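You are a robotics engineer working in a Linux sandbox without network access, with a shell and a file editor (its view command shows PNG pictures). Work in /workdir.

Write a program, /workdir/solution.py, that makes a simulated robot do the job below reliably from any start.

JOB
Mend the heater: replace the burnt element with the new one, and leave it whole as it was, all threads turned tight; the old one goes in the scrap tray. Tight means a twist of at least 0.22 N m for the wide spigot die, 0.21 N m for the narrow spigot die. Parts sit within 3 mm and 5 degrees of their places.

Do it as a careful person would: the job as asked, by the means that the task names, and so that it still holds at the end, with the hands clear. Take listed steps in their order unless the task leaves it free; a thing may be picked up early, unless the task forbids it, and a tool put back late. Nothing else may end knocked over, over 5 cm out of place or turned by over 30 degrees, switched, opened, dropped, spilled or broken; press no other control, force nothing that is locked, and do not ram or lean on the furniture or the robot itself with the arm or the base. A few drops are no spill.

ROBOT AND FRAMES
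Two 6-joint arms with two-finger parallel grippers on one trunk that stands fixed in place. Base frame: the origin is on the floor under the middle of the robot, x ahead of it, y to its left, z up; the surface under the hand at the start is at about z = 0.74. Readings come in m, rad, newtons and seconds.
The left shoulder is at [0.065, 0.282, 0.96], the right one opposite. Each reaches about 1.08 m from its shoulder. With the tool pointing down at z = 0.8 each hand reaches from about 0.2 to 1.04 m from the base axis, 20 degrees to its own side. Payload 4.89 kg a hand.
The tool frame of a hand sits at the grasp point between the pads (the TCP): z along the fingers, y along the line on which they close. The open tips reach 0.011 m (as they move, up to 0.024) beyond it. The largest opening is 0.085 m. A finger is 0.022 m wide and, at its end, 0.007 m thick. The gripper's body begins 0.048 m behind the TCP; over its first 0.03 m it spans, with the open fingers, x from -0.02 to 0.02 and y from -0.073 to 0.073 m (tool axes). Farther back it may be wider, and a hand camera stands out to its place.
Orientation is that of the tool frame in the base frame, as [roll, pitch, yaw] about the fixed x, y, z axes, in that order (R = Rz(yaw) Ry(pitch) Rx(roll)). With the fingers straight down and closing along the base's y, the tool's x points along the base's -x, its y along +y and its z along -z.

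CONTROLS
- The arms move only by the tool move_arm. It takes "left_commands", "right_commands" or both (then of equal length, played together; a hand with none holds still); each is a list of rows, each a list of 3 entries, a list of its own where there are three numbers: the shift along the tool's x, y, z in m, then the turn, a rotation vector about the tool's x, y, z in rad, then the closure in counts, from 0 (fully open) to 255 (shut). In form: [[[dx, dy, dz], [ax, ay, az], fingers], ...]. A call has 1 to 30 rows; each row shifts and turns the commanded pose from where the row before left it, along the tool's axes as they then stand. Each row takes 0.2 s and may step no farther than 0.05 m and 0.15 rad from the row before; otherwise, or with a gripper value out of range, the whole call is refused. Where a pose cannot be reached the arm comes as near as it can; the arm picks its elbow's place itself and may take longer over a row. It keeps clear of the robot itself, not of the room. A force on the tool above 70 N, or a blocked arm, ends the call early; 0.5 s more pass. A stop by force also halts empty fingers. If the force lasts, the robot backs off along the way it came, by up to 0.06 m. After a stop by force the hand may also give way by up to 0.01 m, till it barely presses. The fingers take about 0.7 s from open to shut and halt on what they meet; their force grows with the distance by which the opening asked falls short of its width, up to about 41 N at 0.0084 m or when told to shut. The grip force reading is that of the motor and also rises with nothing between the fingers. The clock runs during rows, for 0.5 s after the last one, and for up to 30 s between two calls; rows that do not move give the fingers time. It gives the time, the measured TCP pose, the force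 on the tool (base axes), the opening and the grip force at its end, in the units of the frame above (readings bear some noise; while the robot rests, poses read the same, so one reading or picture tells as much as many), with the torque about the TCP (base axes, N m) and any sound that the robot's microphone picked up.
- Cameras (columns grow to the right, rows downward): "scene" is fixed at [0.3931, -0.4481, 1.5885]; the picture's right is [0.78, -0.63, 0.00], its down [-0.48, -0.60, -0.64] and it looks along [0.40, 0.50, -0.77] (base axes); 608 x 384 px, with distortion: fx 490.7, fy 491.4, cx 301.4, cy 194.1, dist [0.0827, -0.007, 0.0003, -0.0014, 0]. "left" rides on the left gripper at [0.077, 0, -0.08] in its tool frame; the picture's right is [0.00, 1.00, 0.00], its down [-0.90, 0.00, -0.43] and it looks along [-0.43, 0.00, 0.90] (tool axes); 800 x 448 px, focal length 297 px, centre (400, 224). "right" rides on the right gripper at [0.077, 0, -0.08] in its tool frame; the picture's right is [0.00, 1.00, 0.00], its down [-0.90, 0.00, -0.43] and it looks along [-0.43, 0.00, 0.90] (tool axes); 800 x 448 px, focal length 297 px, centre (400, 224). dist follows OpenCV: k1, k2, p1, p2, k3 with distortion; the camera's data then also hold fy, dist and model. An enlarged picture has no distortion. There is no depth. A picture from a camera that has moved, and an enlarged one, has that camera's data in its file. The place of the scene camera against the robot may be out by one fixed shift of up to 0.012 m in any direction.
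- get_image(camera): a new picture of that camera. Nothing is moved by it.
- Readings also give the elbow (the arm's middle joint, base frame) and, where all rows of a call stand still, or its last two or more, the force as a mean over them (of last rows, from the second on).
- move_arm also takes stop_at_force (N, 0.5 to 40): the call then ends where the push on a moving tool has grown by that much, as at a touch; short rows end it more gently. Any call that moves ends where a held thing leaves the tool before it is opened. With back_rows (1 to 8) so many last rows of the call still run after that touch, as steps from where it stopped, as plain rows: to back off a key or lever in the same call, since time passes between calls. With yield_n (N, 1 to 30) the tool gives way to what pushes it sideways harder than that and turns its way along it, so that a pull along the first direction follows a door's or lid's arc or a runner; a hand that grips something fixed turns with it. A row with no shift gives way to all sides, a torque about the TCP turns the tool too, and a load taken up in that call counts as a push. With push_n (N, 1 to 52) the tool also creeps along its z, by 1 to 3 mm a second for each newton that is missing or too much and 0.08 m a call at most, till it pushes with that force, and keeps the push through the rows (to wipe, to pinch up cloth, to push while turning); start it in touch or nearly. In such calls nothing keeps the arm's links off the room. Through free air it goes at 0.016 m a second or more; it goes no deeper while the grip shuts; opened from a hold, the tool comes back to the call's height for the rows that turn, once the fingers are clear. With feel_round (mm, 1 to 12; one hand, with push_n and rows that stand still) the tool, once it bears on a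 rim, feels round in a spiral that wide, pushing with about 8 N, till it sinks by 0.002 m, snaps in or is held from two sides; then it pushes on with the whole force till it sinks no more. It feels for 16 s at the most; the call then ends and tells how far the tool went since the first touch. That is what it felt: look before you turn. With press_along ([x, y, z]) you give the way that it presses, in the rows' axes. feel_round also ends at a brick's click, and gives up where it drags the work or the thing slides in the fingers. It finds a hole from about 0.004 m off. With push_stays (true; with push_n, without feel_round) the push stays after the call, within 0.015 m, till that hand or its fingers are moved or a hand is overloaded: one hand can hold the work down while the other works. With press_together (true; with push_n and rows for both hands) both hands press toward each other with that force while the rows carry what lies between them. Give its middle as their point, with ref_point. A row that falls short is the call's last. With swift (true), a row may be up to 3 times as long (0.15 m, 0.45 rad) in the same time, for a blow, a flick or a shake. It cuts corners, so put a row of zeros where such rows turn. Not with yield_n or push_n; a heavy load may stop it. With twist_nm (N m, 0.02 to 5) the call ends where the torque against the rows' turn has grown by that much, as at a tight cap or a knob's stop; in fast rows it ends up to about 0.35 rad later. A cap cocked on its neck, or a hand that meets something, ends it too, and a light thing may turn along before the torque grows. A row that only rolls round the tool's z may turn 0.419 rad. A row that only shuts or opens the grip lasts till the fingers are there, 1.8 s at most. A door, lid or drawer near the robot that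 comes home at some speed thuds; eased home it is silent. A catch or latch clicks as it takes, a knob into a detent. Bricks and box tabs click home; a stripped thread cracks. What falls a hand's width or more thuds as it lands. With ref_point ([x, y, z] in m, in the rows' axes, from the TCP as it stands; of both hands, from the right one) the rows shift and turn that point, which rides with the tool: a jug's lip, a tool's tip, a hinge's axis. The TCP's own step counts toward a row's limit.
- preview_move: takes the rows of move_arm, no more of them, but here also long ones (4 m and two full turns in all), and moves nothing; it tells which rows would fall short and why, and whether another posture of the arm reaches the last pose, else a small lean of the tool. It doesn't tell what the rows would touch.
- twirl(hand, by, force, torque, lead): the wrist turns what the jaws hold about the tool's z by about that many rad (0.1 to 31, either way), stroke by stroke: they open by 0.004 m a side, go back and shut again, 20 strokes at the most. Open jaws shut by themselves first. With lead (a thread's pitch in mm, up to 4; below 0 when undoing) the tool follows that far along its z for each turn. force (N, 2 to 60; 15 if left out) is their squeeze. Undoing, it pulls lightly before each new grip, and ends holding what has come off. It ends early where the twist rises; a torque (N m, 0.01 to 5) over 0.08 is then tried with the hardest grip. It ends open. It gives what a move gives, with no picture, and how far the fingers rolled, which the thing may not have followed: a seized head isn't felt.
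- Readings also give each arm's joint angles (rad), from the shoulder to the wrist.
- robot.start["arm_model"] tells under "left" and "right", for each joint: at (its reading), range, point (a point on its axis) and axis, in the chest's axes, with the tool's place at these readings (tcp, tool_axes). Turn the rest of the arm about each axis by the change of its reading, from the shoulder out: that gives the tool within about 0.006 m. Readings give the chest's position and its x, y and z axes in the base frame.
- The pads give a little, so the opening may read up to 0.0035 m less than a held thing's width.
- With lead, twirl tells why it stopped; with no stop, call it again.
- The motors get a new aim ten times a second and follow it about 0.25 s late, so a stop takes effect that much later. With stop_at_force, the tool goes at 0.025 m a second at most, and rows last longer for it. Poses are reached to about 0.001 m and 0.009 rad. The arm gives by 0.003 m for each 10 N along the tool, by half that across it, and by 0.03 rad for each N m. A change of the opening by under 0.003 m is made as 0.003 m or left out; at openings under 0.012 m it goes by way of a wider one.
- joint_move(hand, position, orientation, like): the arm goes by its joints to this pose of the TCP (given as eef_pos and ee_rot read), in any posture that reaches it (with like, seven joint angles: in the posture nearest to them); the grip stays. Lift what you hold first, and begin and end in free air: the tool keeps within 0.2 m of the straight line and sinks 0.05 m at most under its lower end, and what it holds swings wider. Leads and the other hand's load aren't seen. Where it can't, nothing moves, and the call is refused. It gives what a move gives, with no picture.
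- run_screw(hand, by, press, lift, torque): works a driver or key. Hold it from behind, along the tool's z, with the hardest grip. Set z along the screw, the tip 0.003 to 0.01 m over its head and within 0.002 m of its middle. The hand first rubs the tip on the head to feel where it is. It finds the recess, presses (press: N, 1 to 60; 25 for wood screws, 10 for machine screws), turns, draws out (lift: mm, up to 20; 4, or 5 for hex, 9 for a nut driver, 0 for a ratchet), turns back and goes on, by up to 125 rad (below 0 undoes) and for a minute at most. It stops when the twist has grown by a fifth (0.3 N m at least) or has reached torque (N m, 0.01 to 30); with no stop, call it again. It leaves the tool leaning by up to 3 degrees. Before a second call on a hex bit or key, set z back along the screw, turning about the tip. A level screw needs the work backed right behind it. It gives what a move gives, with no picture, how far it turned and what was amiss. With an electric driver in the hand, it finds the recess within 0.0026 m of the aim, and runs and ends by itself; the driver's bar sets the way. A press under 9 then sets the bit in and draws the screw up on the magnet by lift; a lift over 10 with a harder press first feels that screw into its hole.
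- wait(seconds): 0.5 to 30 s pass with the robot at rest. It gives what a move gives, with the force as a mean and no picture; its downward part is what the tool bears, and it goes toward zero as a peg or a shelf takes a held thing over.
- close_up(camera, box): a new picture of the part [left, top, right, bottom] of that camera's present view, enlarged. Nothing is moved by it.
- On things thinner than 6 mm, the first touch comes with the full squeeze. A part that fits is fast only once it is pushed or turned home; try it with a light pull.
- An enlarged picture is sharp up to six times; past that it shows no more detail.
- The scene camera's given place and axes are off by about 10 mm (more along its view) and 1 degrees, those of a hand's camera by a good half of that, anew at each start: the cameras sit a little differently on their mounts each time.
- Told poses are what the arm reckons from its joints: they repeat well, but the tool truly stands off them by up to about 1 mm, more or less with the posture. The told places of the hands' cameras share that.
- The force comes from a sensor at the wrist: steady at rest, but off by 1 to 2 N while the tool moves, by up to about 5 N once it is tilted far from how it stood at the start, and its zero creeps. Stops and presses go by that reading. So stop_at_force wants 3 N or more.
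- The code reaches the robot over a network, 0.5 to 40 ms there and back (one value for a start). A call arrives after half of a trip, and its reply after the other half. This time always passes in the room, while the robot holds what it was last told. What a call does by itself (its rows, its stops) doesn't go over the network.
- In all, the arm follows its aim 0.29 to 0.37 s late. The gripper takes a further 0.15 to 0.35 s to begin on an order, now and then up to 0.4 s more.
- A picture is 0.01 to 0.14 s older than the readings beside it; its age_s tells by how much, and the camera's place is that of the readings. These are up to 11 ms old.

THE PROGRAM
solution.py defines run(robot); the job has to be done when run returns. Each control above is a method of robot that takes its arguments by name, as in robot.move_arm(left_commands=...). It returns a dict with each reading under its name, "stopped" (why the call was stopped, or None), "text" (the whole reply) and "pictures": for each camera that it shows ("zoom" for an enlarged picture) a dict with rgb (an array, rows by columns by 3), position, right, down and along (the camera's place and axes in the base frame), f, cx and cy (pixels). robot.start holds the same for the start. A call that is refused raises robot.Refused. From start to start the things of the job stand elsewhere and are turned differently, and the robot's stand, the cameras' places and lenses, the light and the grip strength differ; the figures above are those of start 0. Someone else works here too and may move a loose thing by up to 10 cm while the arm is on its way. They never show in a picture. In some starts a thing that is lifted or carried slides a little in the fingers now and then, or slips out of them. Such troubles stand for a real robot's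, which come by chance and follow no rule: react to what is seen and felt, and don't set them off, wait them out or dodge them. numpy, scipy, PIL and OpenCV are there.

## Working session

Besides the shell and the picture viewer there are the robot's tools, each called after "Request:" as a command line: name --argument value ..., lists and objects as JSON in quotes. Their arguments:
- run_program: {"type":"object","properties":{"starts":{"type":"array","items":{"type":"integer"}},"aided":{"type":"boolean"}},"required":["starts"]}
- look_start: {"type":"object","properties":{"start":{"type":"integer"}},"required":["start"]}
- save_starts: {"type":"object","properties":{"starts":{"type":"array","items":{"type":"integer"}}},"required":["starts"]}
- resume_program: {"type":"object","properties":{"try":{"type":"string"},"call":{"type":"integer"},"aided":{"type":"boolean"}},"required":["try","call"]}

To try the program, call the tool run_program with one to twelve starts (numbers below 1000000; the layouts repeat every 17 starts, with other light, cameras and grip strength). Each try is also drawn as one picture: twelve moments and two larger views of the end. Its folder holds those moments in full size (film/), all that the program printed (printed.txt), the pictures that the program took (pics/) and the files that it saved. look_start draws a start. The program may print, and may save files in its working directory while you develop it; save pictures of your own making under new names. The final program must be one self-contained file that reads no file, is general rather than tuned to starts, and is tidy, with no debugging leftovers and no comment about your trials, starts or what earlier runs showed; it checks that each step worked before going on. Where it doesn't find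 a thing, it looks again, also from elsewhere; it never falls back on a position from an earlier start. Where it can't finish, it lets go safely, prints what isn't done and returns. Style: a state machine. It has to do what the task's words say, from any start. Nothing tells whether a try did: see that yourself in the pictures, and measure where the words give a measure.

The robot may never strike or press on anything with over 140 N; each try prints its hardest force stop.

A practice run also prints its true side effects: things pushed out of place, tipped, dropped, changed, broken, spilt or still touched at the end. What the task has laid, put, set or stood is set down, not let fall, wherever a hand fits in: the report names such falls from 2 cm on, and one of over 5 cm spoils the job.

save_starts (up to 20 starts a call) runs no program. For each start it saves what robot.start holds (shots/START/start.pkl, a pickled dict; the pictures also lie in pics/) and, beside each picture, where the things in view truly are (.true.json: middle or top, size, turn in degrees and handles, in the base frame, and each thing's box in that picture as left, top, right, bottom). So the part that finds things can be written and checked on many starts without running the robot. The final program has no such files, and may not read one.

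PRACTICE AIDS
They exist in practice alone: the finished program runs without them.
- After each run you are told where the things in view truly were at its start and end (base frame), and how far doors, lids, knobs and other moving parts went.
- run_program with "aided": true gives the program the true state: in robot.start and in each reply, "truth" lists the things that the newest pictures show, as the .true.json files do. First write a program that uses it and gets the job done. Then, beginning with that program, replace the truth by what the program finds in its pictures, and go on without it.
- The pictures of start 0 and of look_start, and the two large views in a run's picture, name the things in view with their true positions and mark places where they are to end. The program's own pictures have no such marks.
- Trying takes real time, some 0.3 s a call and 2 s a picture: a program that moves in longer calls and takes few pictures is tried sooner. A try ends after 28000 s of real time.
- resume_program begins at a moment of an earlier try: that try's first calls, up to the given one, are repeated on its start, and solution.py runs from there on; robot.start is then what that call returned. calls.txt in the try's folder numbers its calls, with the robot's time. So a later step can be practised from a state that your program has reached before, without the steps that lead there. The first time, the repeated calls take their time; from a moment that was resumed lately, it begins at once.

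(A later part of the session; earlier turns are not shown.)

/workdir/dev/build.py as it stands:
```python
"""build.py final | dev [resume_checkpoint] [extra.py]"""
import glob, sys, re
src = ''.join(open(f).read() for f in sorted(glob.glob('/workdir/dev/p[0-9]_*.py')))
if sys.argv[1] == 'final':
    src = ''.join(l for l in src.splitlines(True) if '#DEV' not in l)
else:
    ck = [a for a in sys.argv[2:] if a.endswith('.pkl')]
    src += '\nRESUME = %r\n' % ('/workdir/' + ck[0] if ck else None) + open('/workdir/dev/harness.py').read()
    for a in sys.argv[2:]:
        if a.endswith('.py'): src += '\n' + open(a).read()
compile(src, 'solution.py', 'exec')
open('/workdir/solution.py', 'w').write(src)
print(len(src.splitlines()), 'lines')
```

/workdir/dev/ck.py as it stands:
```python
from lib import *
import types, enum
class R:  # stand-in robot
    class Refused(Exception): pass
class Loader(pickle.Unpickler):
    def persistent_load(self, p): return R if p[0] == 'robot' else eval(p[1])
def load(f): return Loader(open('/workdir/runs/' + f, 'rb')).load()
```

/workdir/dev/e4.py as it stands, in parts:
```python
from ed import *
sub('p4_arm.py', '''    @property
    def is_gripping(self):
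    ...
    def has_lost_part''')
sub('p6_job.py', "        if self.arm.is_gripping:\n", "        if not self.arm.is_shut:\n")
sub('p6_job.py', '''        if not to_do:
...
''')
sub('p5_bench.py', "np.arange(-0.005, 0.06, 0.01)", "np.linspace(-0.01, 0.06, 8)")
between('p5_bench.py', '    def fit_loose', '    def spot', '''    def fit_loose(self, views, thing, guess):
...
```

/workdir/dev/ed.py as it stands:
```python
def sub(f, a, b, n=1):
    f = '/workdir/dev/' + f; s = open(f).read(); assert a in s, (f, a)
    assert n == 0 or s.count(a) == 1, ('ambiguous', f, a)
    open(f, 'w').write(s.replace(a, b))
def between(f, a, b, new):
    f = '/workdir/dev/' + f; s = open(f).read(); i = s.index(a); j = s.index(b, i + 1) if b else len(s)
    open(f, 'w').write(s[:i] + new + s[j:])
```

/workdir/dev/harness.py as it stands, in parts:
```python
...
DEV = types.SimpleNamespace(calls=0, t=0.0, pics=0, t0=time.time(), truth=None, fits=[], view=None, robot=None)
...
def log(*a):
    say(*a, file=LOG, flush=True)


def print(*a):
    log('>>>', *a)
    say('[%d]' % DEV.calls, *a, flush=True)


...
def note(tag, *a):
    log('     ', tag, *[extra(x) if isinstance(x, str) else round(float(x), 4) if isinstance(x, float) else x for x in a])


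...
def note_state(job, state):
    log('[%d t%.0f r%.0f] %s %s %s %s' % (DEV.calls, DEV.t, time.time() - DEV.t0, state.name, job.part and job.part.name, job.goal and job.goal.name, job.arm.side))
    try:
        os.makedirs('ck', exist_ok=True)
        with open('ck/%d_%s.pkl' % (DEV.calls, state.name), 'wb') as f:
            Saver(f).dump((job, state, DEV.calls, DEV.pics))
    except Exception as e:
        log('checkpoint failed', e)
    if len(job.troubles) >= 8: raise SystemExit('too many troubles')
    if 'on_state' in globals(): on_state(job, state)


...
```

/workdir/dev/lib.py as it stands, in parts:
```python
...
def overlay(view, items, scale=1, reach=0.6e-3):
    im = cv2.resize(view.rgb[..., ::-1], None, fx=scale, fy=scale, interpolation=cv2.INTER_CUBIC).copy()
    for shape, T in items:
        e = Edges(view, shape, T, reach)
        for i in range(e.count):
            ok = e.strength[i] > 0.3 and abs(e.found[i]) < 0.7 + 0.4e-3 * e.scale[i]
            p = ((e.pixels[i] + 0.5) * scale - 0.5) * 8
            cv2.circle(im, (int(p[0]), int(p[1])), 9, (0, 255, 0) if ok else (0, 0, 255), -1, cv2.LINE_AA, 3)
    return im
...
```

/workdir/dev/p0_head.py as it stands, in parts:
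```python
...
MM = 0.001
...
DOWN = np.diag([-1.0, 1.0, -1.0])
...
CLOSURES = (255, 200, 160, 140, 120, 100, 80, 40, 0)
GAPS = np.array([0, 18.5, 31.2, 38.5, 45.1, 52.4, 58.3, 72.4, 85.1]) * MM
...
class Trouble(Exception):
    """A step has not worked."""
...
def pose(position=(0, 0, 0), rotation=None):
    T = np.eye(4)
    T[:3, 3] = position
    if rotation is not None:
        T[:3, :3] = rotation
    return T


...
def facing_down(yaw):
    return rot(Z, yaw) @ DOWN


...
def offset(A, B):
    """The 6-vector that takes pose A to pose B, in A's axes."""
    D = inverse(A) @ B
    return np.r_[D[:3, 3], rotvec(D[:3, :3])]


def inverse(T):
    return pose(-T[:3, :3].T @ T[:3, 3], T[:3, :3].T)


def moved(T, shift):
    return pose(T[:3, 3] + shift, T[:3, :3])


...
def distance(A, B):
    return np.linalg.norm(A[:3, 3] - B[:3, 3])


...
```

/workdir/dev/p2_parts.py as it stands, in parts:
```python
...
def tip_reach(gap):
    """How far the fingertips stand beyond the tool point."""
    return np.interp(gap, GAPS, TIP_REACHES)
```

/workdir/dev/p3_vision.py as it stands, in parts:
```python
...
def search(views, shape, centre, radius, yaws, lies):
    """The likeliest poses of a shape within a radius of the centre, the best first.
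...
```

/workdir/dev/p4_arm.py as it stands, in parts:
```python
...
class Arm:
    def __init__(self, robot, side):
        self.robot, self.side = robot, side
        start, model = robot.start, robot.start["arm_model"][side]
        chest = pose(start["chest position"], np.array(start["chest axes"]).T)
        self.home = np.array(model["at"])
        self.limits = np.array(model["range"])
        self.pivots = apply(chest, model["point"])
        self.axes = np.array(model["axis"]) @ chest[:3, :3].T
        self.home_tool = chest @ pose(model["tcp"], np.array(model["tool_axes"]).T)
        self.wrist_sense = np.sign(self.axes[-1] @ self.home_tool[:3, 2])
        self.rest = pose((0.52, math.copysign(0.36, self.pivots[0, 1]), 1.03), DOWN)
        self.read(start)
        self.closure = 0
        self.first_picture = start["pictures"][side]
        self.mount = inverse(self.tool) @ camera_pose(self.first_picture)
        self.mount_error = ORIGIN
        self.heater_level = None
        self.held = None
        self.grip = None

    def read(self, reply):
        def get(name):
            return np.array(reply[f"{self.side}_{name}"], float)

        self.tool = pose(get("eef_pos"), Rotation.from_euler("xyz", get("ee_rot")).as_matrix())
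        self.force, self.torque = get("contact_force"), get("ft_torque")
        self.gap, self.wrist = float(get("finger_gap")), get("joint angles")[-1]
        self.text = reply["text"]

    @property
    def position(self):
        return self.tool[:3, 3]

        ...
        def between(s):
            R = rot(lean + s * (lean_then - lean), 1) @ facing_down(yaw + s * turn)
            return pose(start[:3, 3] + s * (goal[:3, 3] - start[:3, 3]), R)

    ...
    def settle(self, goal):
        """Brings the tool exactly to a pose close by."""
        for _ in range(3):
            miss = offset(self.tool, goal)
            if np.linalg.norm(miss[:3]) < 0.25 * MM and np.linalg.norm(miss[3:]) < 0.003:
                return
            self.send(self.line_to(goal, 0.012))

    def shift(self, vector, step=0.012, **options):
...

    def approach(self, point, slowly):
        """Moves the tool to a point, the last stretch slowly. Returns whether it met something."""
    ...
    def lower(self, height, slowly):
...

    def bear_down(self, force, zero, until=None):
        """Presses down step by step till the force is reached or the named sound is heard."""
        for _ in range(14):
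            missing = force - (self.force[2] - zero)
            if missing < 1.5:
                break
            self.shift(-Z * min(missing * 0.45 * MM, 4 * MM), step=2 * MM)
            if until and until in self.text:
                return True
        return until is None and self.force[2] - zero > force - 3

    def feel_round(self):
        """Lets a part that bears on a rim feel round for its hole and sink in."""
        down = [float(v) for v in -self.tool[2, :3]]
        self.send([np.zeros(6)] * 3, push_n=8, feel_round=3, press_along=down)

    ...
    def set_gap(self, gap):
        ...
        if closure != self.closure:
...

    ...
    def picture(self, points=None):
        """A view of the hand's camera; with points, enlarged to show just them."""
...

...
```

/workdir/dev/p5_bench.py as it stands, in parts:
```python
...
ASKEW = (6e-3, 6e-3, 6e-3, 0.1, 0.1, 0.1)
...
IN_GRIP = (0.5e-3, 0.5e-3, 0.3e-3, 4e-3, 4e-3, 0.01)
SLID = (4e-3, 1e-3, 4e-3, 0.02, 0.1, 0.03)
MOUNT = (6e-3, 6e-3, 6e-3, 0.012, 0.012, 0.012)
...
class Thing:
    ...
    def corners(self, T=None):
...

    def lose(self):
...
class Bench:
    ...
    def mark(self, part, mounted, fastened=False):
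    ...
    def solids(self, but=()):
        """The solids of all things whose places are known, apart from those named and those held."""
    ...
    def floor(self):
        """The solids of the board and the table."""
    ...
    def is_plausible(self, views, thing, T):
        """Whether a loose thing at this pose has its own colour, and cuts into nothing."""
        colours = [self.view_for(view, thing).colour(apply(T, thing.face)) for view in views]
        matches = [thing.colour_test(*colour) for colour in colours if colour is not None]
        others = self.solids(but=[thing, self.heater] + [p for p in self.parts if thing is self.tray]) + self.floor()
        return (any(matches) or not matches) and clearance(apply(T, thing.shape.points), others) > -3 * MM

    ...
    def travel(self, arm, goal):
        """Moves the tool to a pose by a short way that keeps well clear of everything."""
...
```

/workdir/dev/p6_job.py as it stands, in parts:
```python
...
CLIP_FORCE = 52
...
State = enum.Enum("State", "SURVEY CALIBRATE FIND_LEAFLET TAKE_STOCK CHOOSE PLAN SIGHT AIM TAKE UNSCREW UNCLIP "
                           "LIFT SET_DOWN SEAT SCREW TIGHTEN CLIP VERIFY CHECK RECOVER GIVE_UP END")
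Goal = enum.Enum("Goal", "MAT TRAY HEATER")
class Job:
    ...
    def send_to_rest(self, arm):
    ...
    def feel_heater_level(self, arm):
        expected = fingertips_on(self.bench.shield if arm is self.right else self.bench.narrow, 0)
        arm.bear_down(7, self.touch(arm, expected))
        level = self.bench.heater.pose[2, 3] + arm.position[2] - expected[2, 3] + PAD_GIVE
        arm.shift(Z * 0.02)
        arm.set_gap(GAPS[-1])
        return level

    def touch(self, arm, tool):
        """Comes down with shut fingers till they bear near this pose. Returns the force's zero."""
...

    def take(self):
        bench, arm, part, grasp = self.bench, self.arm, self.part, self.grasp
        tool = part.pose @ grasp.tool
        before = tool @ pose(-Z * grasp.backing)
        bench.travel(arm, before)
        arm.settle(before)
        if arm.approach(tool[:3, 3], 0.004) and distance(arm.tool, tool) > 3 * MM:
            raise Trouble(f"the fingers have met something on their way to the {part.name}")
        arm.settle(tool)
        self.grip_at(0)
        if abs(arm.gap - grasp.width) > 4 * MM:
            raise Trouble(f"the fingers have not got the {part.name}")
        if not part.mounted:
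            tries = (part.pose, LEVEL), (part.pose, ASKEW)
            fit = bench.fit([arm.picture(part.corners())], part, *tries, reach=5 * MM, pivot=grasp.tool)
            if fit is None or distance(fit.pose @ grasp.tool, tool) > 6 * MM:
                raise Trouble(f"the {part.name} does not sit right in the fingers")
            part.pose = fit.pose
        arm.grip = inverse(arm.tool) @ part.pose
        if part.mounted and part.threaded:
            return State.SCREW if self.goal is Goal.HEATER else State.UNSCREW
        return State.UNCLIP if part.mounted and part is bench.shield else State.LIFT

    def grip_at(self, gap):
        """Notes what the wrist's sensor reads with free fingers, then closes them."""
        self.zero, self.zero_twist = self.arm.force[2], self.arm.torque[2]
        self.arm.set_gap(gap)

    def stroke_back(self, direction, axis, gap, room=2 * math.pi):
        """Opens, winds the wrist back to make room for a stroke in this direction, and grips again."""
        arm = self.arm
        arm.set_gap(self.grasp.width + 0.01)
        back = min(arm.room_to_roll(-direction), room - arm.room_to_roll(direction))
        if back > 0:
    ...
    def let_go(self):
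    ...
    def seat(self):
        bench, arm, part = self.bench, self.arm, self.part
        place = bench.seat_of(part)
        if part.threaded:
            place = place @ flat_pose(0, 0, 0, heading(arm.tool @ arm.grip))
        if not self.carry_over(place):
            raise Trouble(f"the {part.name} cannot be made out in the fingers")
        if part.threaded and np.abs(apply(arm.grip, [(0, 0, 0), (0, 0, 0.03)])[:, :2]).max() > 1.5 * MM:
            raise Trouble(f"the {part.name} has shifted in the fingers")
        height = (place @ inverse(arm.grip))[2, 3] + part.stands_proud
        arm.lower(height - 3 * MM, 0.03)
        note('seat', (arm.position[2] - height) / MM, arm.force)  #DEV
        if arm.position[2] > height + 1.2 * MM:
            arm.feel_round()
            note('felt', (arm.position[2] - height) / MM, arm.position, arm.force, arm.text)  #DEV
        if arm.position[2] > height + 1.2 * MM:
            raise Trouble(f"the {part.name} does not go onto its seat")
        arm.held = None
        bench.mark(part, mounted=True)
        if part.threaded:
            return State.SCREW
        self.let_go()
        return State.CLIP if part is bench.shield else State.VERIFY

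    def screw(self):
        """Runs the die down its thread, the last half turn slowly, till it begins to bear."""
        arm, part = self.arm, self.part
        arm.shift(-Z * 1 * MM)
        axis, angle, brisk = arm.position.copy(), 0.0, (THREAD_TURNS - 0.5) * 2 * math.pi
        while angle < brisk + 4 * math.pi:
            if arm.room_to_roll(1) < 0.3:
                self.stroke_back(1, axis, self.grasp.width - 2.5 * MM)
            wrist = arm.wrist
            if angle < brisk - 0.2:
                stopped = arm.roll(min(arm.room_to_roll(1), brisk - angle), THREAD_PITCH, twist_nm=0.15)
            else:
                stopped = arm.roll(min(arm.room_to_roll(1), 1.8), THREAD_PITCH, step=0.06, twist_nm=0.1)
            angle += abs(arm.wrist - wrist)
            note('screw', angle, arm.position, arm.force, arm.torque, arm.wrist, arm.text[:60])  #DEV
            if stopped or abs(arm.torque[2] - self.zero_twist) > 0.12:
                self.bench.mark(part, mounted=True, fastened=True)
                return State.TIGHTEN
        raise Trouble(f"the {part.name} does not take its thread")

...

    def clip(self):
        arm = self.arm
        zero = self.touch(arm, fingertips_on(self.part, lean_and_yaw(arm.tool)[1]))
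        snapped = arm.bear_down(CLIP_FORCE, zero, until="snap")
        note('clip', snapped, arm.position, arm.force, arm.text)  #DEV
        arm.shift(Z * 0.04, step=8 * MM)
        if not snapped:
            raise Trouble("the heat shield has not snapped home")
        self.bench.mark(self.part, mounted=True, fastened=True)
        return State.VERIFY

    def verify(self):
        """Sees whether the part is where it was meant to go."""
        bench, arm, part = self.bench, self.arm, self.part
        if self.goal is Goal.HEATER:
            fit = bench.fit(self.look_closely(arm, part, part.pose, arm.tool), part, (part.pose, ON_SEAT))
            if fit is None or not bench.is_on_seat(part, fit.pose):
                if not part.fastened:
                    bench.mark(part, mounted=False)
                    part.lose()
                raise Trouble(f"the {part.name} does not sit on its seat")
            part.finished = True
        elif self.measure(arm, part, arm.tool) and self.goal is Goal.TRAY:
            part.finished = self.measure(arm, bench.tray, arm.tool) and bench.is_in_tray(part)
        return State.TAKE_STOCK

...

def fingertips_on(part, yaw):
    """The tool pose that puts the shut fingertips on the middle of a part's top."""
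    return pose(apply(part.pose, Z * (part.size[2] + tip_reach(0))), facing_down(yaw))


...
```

```bash
cd /workdir/dev; python3 - <<'E'
from ed import *
sub('p5_bench.py', "        others = self.solids(but=[thing, self.heater] + [p for p in self.parts if thing is self.tray]) + self.floor()\n",
    "        others = self.solids(but=[thing, self.heater, self.leaflet]) + self.floor()\n")
sub('p5_bench.py', "SLID = (", "BETWEEN_PADS = (3e-3, 1e-3, 1e-3, 4e-3, 4e-3, 0.01)\nSLID = (")

# sounds
sub('p4_arm.py', '''        self.read(start)
''', '''        self.has_heard_snap = False
        self.read(start)
''')
sub('p4_arm.py', '''        self.text = reply["text"]
''', '''        self.has_heard_snap |= "snap" in reply["text"].partition("heard:")[2].partition("\\n")[0]
        self.text = reply["text"]  #DEV
''')
between('p4_arm.py', '    def bear_down(', '    def feel_round', '''    def bear_down(self, force, zero):
        """Presses down step by step, till the force is reached or something snaps home."""
        self.has_heard_snap = False
        for _ in range(14):
            missing = force - (self.force[2] - zero)
            if missing < 1.5 or self.has_heard_snap:
                break
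            self.shift(-Z * min(missing * 0.45 * MM, 4 * MM), step=2 * MM)

''')
between('p6_job.py', '    def take(self):', '    def grip_at', '''    def take(self):
        bench, arm, part, grasp = self.bench, self.arm, self.part, self.grasp
        tool = part.pose @ grasp.tool
        before = tool @ pose(-Z * grasp.backing)
        bench.travel(arm, before)
        arm.settle(before)
        if not part.mounted and not self.see_in_place(4 * MM):
            part.lose()
            return State.TAKE_STOCK
        if arm.approach(tool[:3, 3], 0.004) and distance(arm.tool, tool) > 3 * MM:
            raise Trouble(f"the fingers have met something on their way to the {part.name}")
        arm.settle(tool)
        self.grip_at(0)
        if abs(arm.gap - grasp.width) > 4 * MM:
            raise Trouble(f"the fingers have not got the {part.name}")
        if not part.mounted and not self.see_in_place(6 * MM):
            raise Trouble(f"the {part.name} does not sit right in the fingers")
        arm.grip = inverse(arm.tool) @ part.pose
        if part.mounted and part.threaded:
            return State.SCREW if self.goal is Goal.HEATER else State.UNSCREW
        return State.UNCLIP if part.mounted and part is bench.shield else State.LIFT

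    def see_in_place(self, leeway):
        """Whether the part that is being taken is still where it was."""
        part, pivot = self.part, self.grasp.tool
        tries = (part.pose, BETWEEN_PADS), (part.pose, ASKEW)
        fit = self.bench.fit([self.arm.picture(part.corners())], part, *tries, reach=5 * MM, pivot=pivot)
        if fit is None or distance(fit.pose @ pivot, part.pose @ pivot) > leeway:
            return False
        part.pose = fit.pose
        return True

''')
between('p6_job.py', '''        height = (place @ inverse(arm.grip))[2, 3] + part.stands_proud''', '    def screw(self)', '''        height = (place @ inverse(arm.grip))[2, 3] + part.stands_proud
        arm.has_heard_snap = False
        aim = arm.tool  #DEV
        arm.lower(height - 3 * MM, 0.03)
        note('seat', (arm.position[2] - height) / MM, arm.force)  #DEV
        for _ in range(4):
            if arm.position[2] > height + 1.2 * MM:
                arm.feel_round()
                note('felt', (arm.position[2] - height) / MM, (arm.position - aim[:3, 3]) @ place[:3, :3] / MM, arm.force, arm.text)  #DEV
        if arm.position[2] > height + 1.2 * MM:
            raise Trouble(f"the {part.name} does not go onto its seat")
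        arm.held = None
        bench.mark(part, mounted=True, fastened=part is bench.shield and arm.has_heard_snap)
        if part.threaded:
            return State.SCREW
        self.let_go()
        return State.CLIP if part is bench.shield and not part.fastened else State.VERIFY

''')
between('p6_job.py', '    def clip(self):', '    def verify(', '''    def clip(self):
        """Presses the shield home with shut fingertips."""
        arm = self.arm = self.right
        self.send_to_rest(self.left)
        arm.bear_down(CLIP_FORCE, self.touch(arm, fingertips_on(self.part)))
        note('clip', arm.has_heard_snap, arm.position, arm.force, arm.text)  #DEV
        arm.shift(Z * 0.04, step=8 * MM)
        arm.set_gap(GAPS[-1])
        if not arm.has_heard_snap:
            raise Trouble("the heat shield has not snapped home")
        self.bench.mark(self.part, mounted=True, fastened=True)
        return State.VERIFY

''')
sub('p6_job.py', "def fingertips_on(part, yaw):", "def fingertips_on(part):")
sub('p6_job.py', "tip_reach(0))), facing_down(yaw))", "tip_reach(0))), DOWN)")
sub('p6_job.py', "else self.bench.narrow, 0)", "else self.bench.narrow)")
sub('lib.py', "0.7 + 0.4e-3 * e.scale[i]", "0.7 + view.tolerance * e.scale[i]")
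E
grep -n "heard" ../runs/016_start3/log.txt | head -3; grep -rn "heard" ../runs/016_start3/calls.txt | head -3; python3 - <<'E'
import sys; sys.path.insert(0,'/workdir/dev')
from ck import *
job, st, c, p = load('016_start3/ck/416_CLIP.pkl')
print(repr(job.arm.text[-400:]))
job, st, c, p = load('016_start13/ck/' + [f for f in sorted(os.listdir('/workdir/runs/016_start13/ck'), key=lambda f:int(f.split('_')[0])) if 'SET_DOWN' in f][0])
E
```

```text
119:      !! call 201 heard: pop
120:      pull [ 0.6849 -0.0281  0.821 ] [ 0.3  0.3 -0.6] 0.0559 heard: pop
276:      !! call 414 the right tool went since the first touch: [-0.0001, -0.0008, -0.003] | heard: snap | stopped in row 3 (right hand): it sank and bears again, or is held from two sides; the commanded pose is now the measured one
"right_contact_force: [0.1, -0.5, -0.7]\nright_ft_torque: [0.08, 0.03, -0.03]\nright_finger_gap: 0.0691\nright_grasp_force: 0.0\nright_joint angles: [0.377, 0.737, 0.0, 1.356, 2.091, 1.571, -1.213]\nright_elbow: [0.323, -0.3089, 1.275]\nright joints allow a turn about the tool's z of: [4.189, -1.745]\nchest position: [-0.0001, 0.0001, 0.9599]\nchest axes: [[1.0, 0.0, 0.0], [0.0, 1.0, 0.0], [0.0, 0.0, 1.0]]"
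```

```bash
cd /workdir; python3 - <<'E'
import sys; sys.path.insert(0,'/workdir/dev')
from ed import *
sub('p6_job.py', "        if not part.mounted and not self.see_in_place(4 * MM):\n", "        if not part.mounted and self.see_in_place(4 * MM) is None:\n")
sub('p6_job.py', '''        if not part.mounted and not self.see_in_place(6 * MM):
            raise Trouble(f"the {part.name} does not sit right in the fingers")
        arm.grip = inverse(arm.tool) @ part.pose
''', '''        gripped = part.pose if part.mounted else self.see_in_place(6 * MM)
        if gripped is None:
            raise Trouble(f"the {part.name} does not sit right in the fingers")
        part.pose, arm.grip = gripped, inverse(arm.tool) @ gripped
''')
between('p6_job.py', '    def see_in_place', '    def grip_at', '''    def see_in_place(self, leeway):
        """The pose of the part that is being taken, or None if it is no longer about where it was."""
        part, pivot = self.part, self.grasp.tool
        tries = (part.pose, BETWEEN_PADS), (part.pose, ASKEW)
        fit = self.bench.fit([self.arm.picture(part.corners())], part, *tries, reach=5 * MM, pivot=pivot)
        return fit.pose if fit and distance(fit.pose @ pivot, part.pose @ pivot) < leeway else None

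''')
E
ls runs/014_start2/; grep -n -E "slip|left the tool|SLID|flat plate.*IN_GRIP|truth flat" runs/014_start2/printed.txt | cut -c1-200 | head -40; grep -h "SLID" runs/016_start*/log.txt | awk '{q=substr($0, index($0," q")+2,4); if (q+0>0.5) print}' | python3 -c "
import sys,re
for l in sys.stdin:
    d=[float(x) for x in re.search(r'd=\[(.*?)\]',l)[1].split()]
    if max(map(abs,d[:3]))>1.6 or max(map(abs,d[3:]))>25: print(re.sub(' +',' ',l)[:150].rstrip())
" | head -20
```

```text
calls.txt
ck
film
film.png
fits.pkl
pics
printed.txt
solution.py
v
3:      truth flat plate half [0.634, 0.063, 0.799] -90.0 0 [0.794, 0.804]
72:      fit p18 narrow die    SLID       q0.73 s0.71 (543.7 100.4 783.6 | -0.1 -0.3 -0.1) d=[ 0.5  0.6 -1.8  0.9 -3.5  0. ] col=[32 30 28]
86:      truth flat plate half [0.634, 0.063, 0.799] -89.0 0 [0.794, 0.804]
92:      fit p21 wide die      SLID       q0.77 s0.82 (530.2 24.4 783.9 | -0.7 -0.1 0.5) d=[  0.7  -0.2  -1.3 -13.7   1.1   0. ] col=[91 69 33]
125:      !! call 221 stopped in row 11 (left hand): the held thing left the tool; the commanded pose is now the measured one
130:      truth flat plate half [0.739, 0.065, 0.755] -89.0 0 [0.75, 0.76]
146:      fit p30 burnt element SLID       q0.75 s0.55 (548.2 -274.3 784.7 | -0.1 0.1 89.9) d=[ 0.1 -0.1 -0.7  0.7  3.2  3. ] col=[72 62 50]
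177:      fit p36 new element   SLID       q0.73 s0.55 (634.7 -26.2 823.0 | -0.2 2.9 90.9) d=[ 1.5 -0.   2.4 -1.2 55.4 -1.6] col=[128 128 123]
191:      truth flat plate half [0.74, 0.065, 0.755] -89.0 0 [0.75, 0.76]
196:      truth flat plate half [0.634, 0.064, 0.826] -89.0 0 [0.821, 0.831]
197:      fit p41 flat plate    IN_GRIP    q0.89 s0.89 (634.0 40.4 820.5 | -0.0 0.0 90.5) d=[ 0.3  0.  -0.1 -0.2  0.5 -0.3] col=[90 94 94]
204:      truth flat plate half [0.74, 0.062, 0.786] -89.0 0 [0.781, 0.792]
206:      fit p42 flat plate    IN_GRIP    q0.03 s0.93 (741.2 41.8 785.4 | -0.1 0.1 90.8) d=[-0.1 -1.1 -0.1  0.3 -0.1 -2.8] col=[ 99 101  96]
207:      fit p42 flat plate    SLID       q0.71 s0.89 (739.9 38.9 780.3 | -0.6 -0.4 90.8) d=[-2.9  0.2 -5.2 -7.7 -9.2 -2.4] col=[97 98 88]
209:      truth flat plate half [0.739, 0.065, 0.755] -89.0 0 [0.75, 0.76]
220:      truth flat plate half [0.74, 0.065, 0.755] -88.0 0 [0.75, 0.76]
224:      !! call 341 stopped in row 5 (left hand): the held thing left the tool; the commanded pose is now the measured one
226:SEAT: the flat plate has slipped out of the fingers
230:      truth flat plate half [0.74, 0.063, 0.755] -88.0 0 [0.75, 0.76]
244:      truth flat plate half [0.634, 0.063, 0.825] -89.0 0 [0.82, 0.831]
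245:      fit p51 flat plate    IN_GRIP    q0.89 s0.89 (634.7 39.7 819.7 | 0.1 -0.4 90.7) d=[-0.1 -0.4 -0.3  0.2  0.6 -0.6] col=[ 99 104 103]
248:      truth flat plate half [0.634, 0.064, 0.799] -90.0 0 [0.794, 0.804]
 fit p53 new element SLID q0.70 s0.58 (827.5 -199.0 783.8 | 0.2 -1.8 -73.6) d=[ -1.5 0.4 -2.2 2.2 -31.1 -0.4] col=[167 163 147]
 fit p54 new element SLID q0.66 s0.57 (784.9 -25.9 822.6 | -0.4 1.4 90.4) d=[ 1.7 -0.3 1.2 -4.8 30.3 -2. ] col=[139 135 116]
 fit p64 new element SLID q0.63 s0.60 (921.9 -216.1 797.0 | -1.6 2.9 -21.8) d=[ -0.6 0.2 -0.3 0.2 -29.9 -5.7] col=[160 151 140]
 fit p65 new element SLID q0.68 s0.60 (784.6 -26.9 821.1 | -0.1 2.8 90.8) d=[ 0.3 0.3 0.5 0.3 50.4 0.9] col=[164 151 136]
 fit p26 wide die SLID q0.74 s0.75 (633.7 40.3 818.4 | -0.5 0.1 146.6) d=[-0.4 -0.3 -1.8 -5.2 2.6 -0.1] col=[80 65 42]
 fit p27 wide die SLID q0.75 s0.81 (529.5 84.5 778.1 | 0.1 -0.2 0.3) d=[ 0.1 0.2 -6.3 2.9 -1.1 0. ] col=[80 61 29]
 fit p27 wide die SLID q0.53 s0.85 (529.6 84.5 779.3 | 0.0 -6.3 0.3) d=[ 7.2 0.2 -5.1 1.6 -107.6 -0.5] col=[80 61 28]
 fit p27 wide die SLID q0.60 s0.80 (529.4 84.5 777.5 | 0.0 3.1 0.3) d=[-7. 0.1 0.1 2. 55.8 0.3] col=[79 61 31]
 fit p27 wide die SLID q0.75 s0.81 (529.5 84.5 778.1 | 0.1 -0.1 0.3) d=[ 4.1 0.2 -6. 3.2 -150. -0.4] col=[80 61 29]
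 fit p27 wide die SLID q0.75 s0.81 (529.5 84.5 778.0 | 0.1 -0.1 0.3) d=[ 3.1 0.2 0.9 3.2 -150.1 -0.4] col=[80 61 29]
 fit p27 wide die SLID q0.75 s0.81 (529.4 84.5 778.1 | 0.1 -0.2 0.3) d=[ 11. 0.2 -4.9 3.2 -150.4 -0.5] col=[80 61 29]
 fit p27 wide die SLID q0.57 s0.80 (528.9 84.5 777.4 | 0.1 6.2 0.3) d=[ -4.3 0.2 -0.9 3.1 -39.3 0. ] col=[79 60 30]
 fit p27 wide die SLID q0.52 s0.87 (534.3 84.4 776.3 | -0.1 -10.6 0.2) d=[ 1.5 0.1 -1.7 -1. -32.4 -0.2] col=[80 61 29]
 fit p27 wide die SLID q0.52 s0.92 (528.7 84.5 783.2 | 0.1 -16.6 0.2) d=[ 3. 0.2 -2. 3.1 -137.1 -0.4] col=[80 62 29]
 fit p27 wide die SLID q0.51 s0.91 (528.8 84.5 783.1 | 0.2 -16.5 0.2) d=[ 4.1 0.2 4.8 3.6 -136.3 -0.3] col=[80 62 29]
 fit p27 wide die SLID q0.75 s0.81 (529.4 84.5 778.1 | 0.1 -0.1 0.3) d=[ 8.1 0.2 -5.1 3.4 -299. -0.8] col=[80 61 29]
 fit p27 wide die SLID q0.75 s0.81 (529.5 84.5 778.0 | 0.1 -0.1 0.3) d=[ 6.1 0.2 1.6 3.3 -299.1 -0.8] col=[80 61 29]
 fit p27 wide die SLID q0.75 s0.81 (529.4 84.5 778.1 | 0.1 -0.1 0.3) d=[ 14.8 0.2 -3. 3.4 -299.4 -0.9] col=[80 61 29]
 fit p27 wide die SLID q0.53 s0.90 (534.1 84.5 781.9 | -0.2 -23.5 0.1) d=[ -0.4 0.1 3.8 -2.8 -107.9 -1.7] col=[81 62 29]
 fit p27 wide die SLID q0.52 s0.92 (528.8 84.5 783.3 | 0.1 -16.8 0.2) d=[-0.5 0.2 -2.1 2.8 9. 0.1] col=[79 61 29]
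```

```bash
cd /workdir/dev; cat > chaos.py <<'E'
# dev only: drop carried parts at random points to exercise recovery
import random
CHAOS = types.SimpleNamespace(rng=None, drops=0, p=0.4, most=5)
_follow = Arm.follow
def follow(self, path):
    if CHAOS.rng is None: CHAOS.rng = random.Random(SEED + int(self.robot.start['pictures']['left']['rgb'][::7, ::7].astype(int).sum()))
    if self.held and len(path) > 5 and CHAOS.drops < CHAOS.most and CHAOS.rng.random() < CHAOS.p:
        CHAOS.drops += 1
        steps = [offset(a, b) for a, b in zip(path, path[1:])]
        k = CHAOS.rng.randrange(1, min(6, len(steps))) if CHAOS.rng.random() < 0.5 else CHAOS.rng.randrange(1, len(steps))
        log('      CHAOS drop', self.held.name, 'at row', k, 'of', len(steps))
        wide = round(float(np.interp(self.gap + 0.012, GAPS, CLOSURES)))
        rows = [[list(map(float, s[:3])), list(map(float, s[3:])), 255 if i < k else wide] for i, s in enumerate(steps[:k + 2])] + [[[0, 0, 0], [0, 0, 0], wide]] * 2
        held, self.held, self.closure = self.held, None, wide
        for i in range(0, len(rows), 30): self.read(self.robot.move_arm(**{self.side + '_commands': rows[i:i + 30]}))
        self.shift(Z * 0.035)
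        self.held = held
        self.grip = inverse(self.tool) @ moved(self.tool @ self.grip, -Z * 0.035)
        self.set_gap(0)
    _follow(self, path)
Arm.follow = follow
SEED = 1
E
sed -i 's/len(job.troubles) >= 8/len(job.troubles) >= 16/' harness.py; cd ..; python3 dev/build.py dev /workdir/dev/chaos.py; cp -r dev/p?_*.py /tmp/ 
```

```text
2028 lines
```

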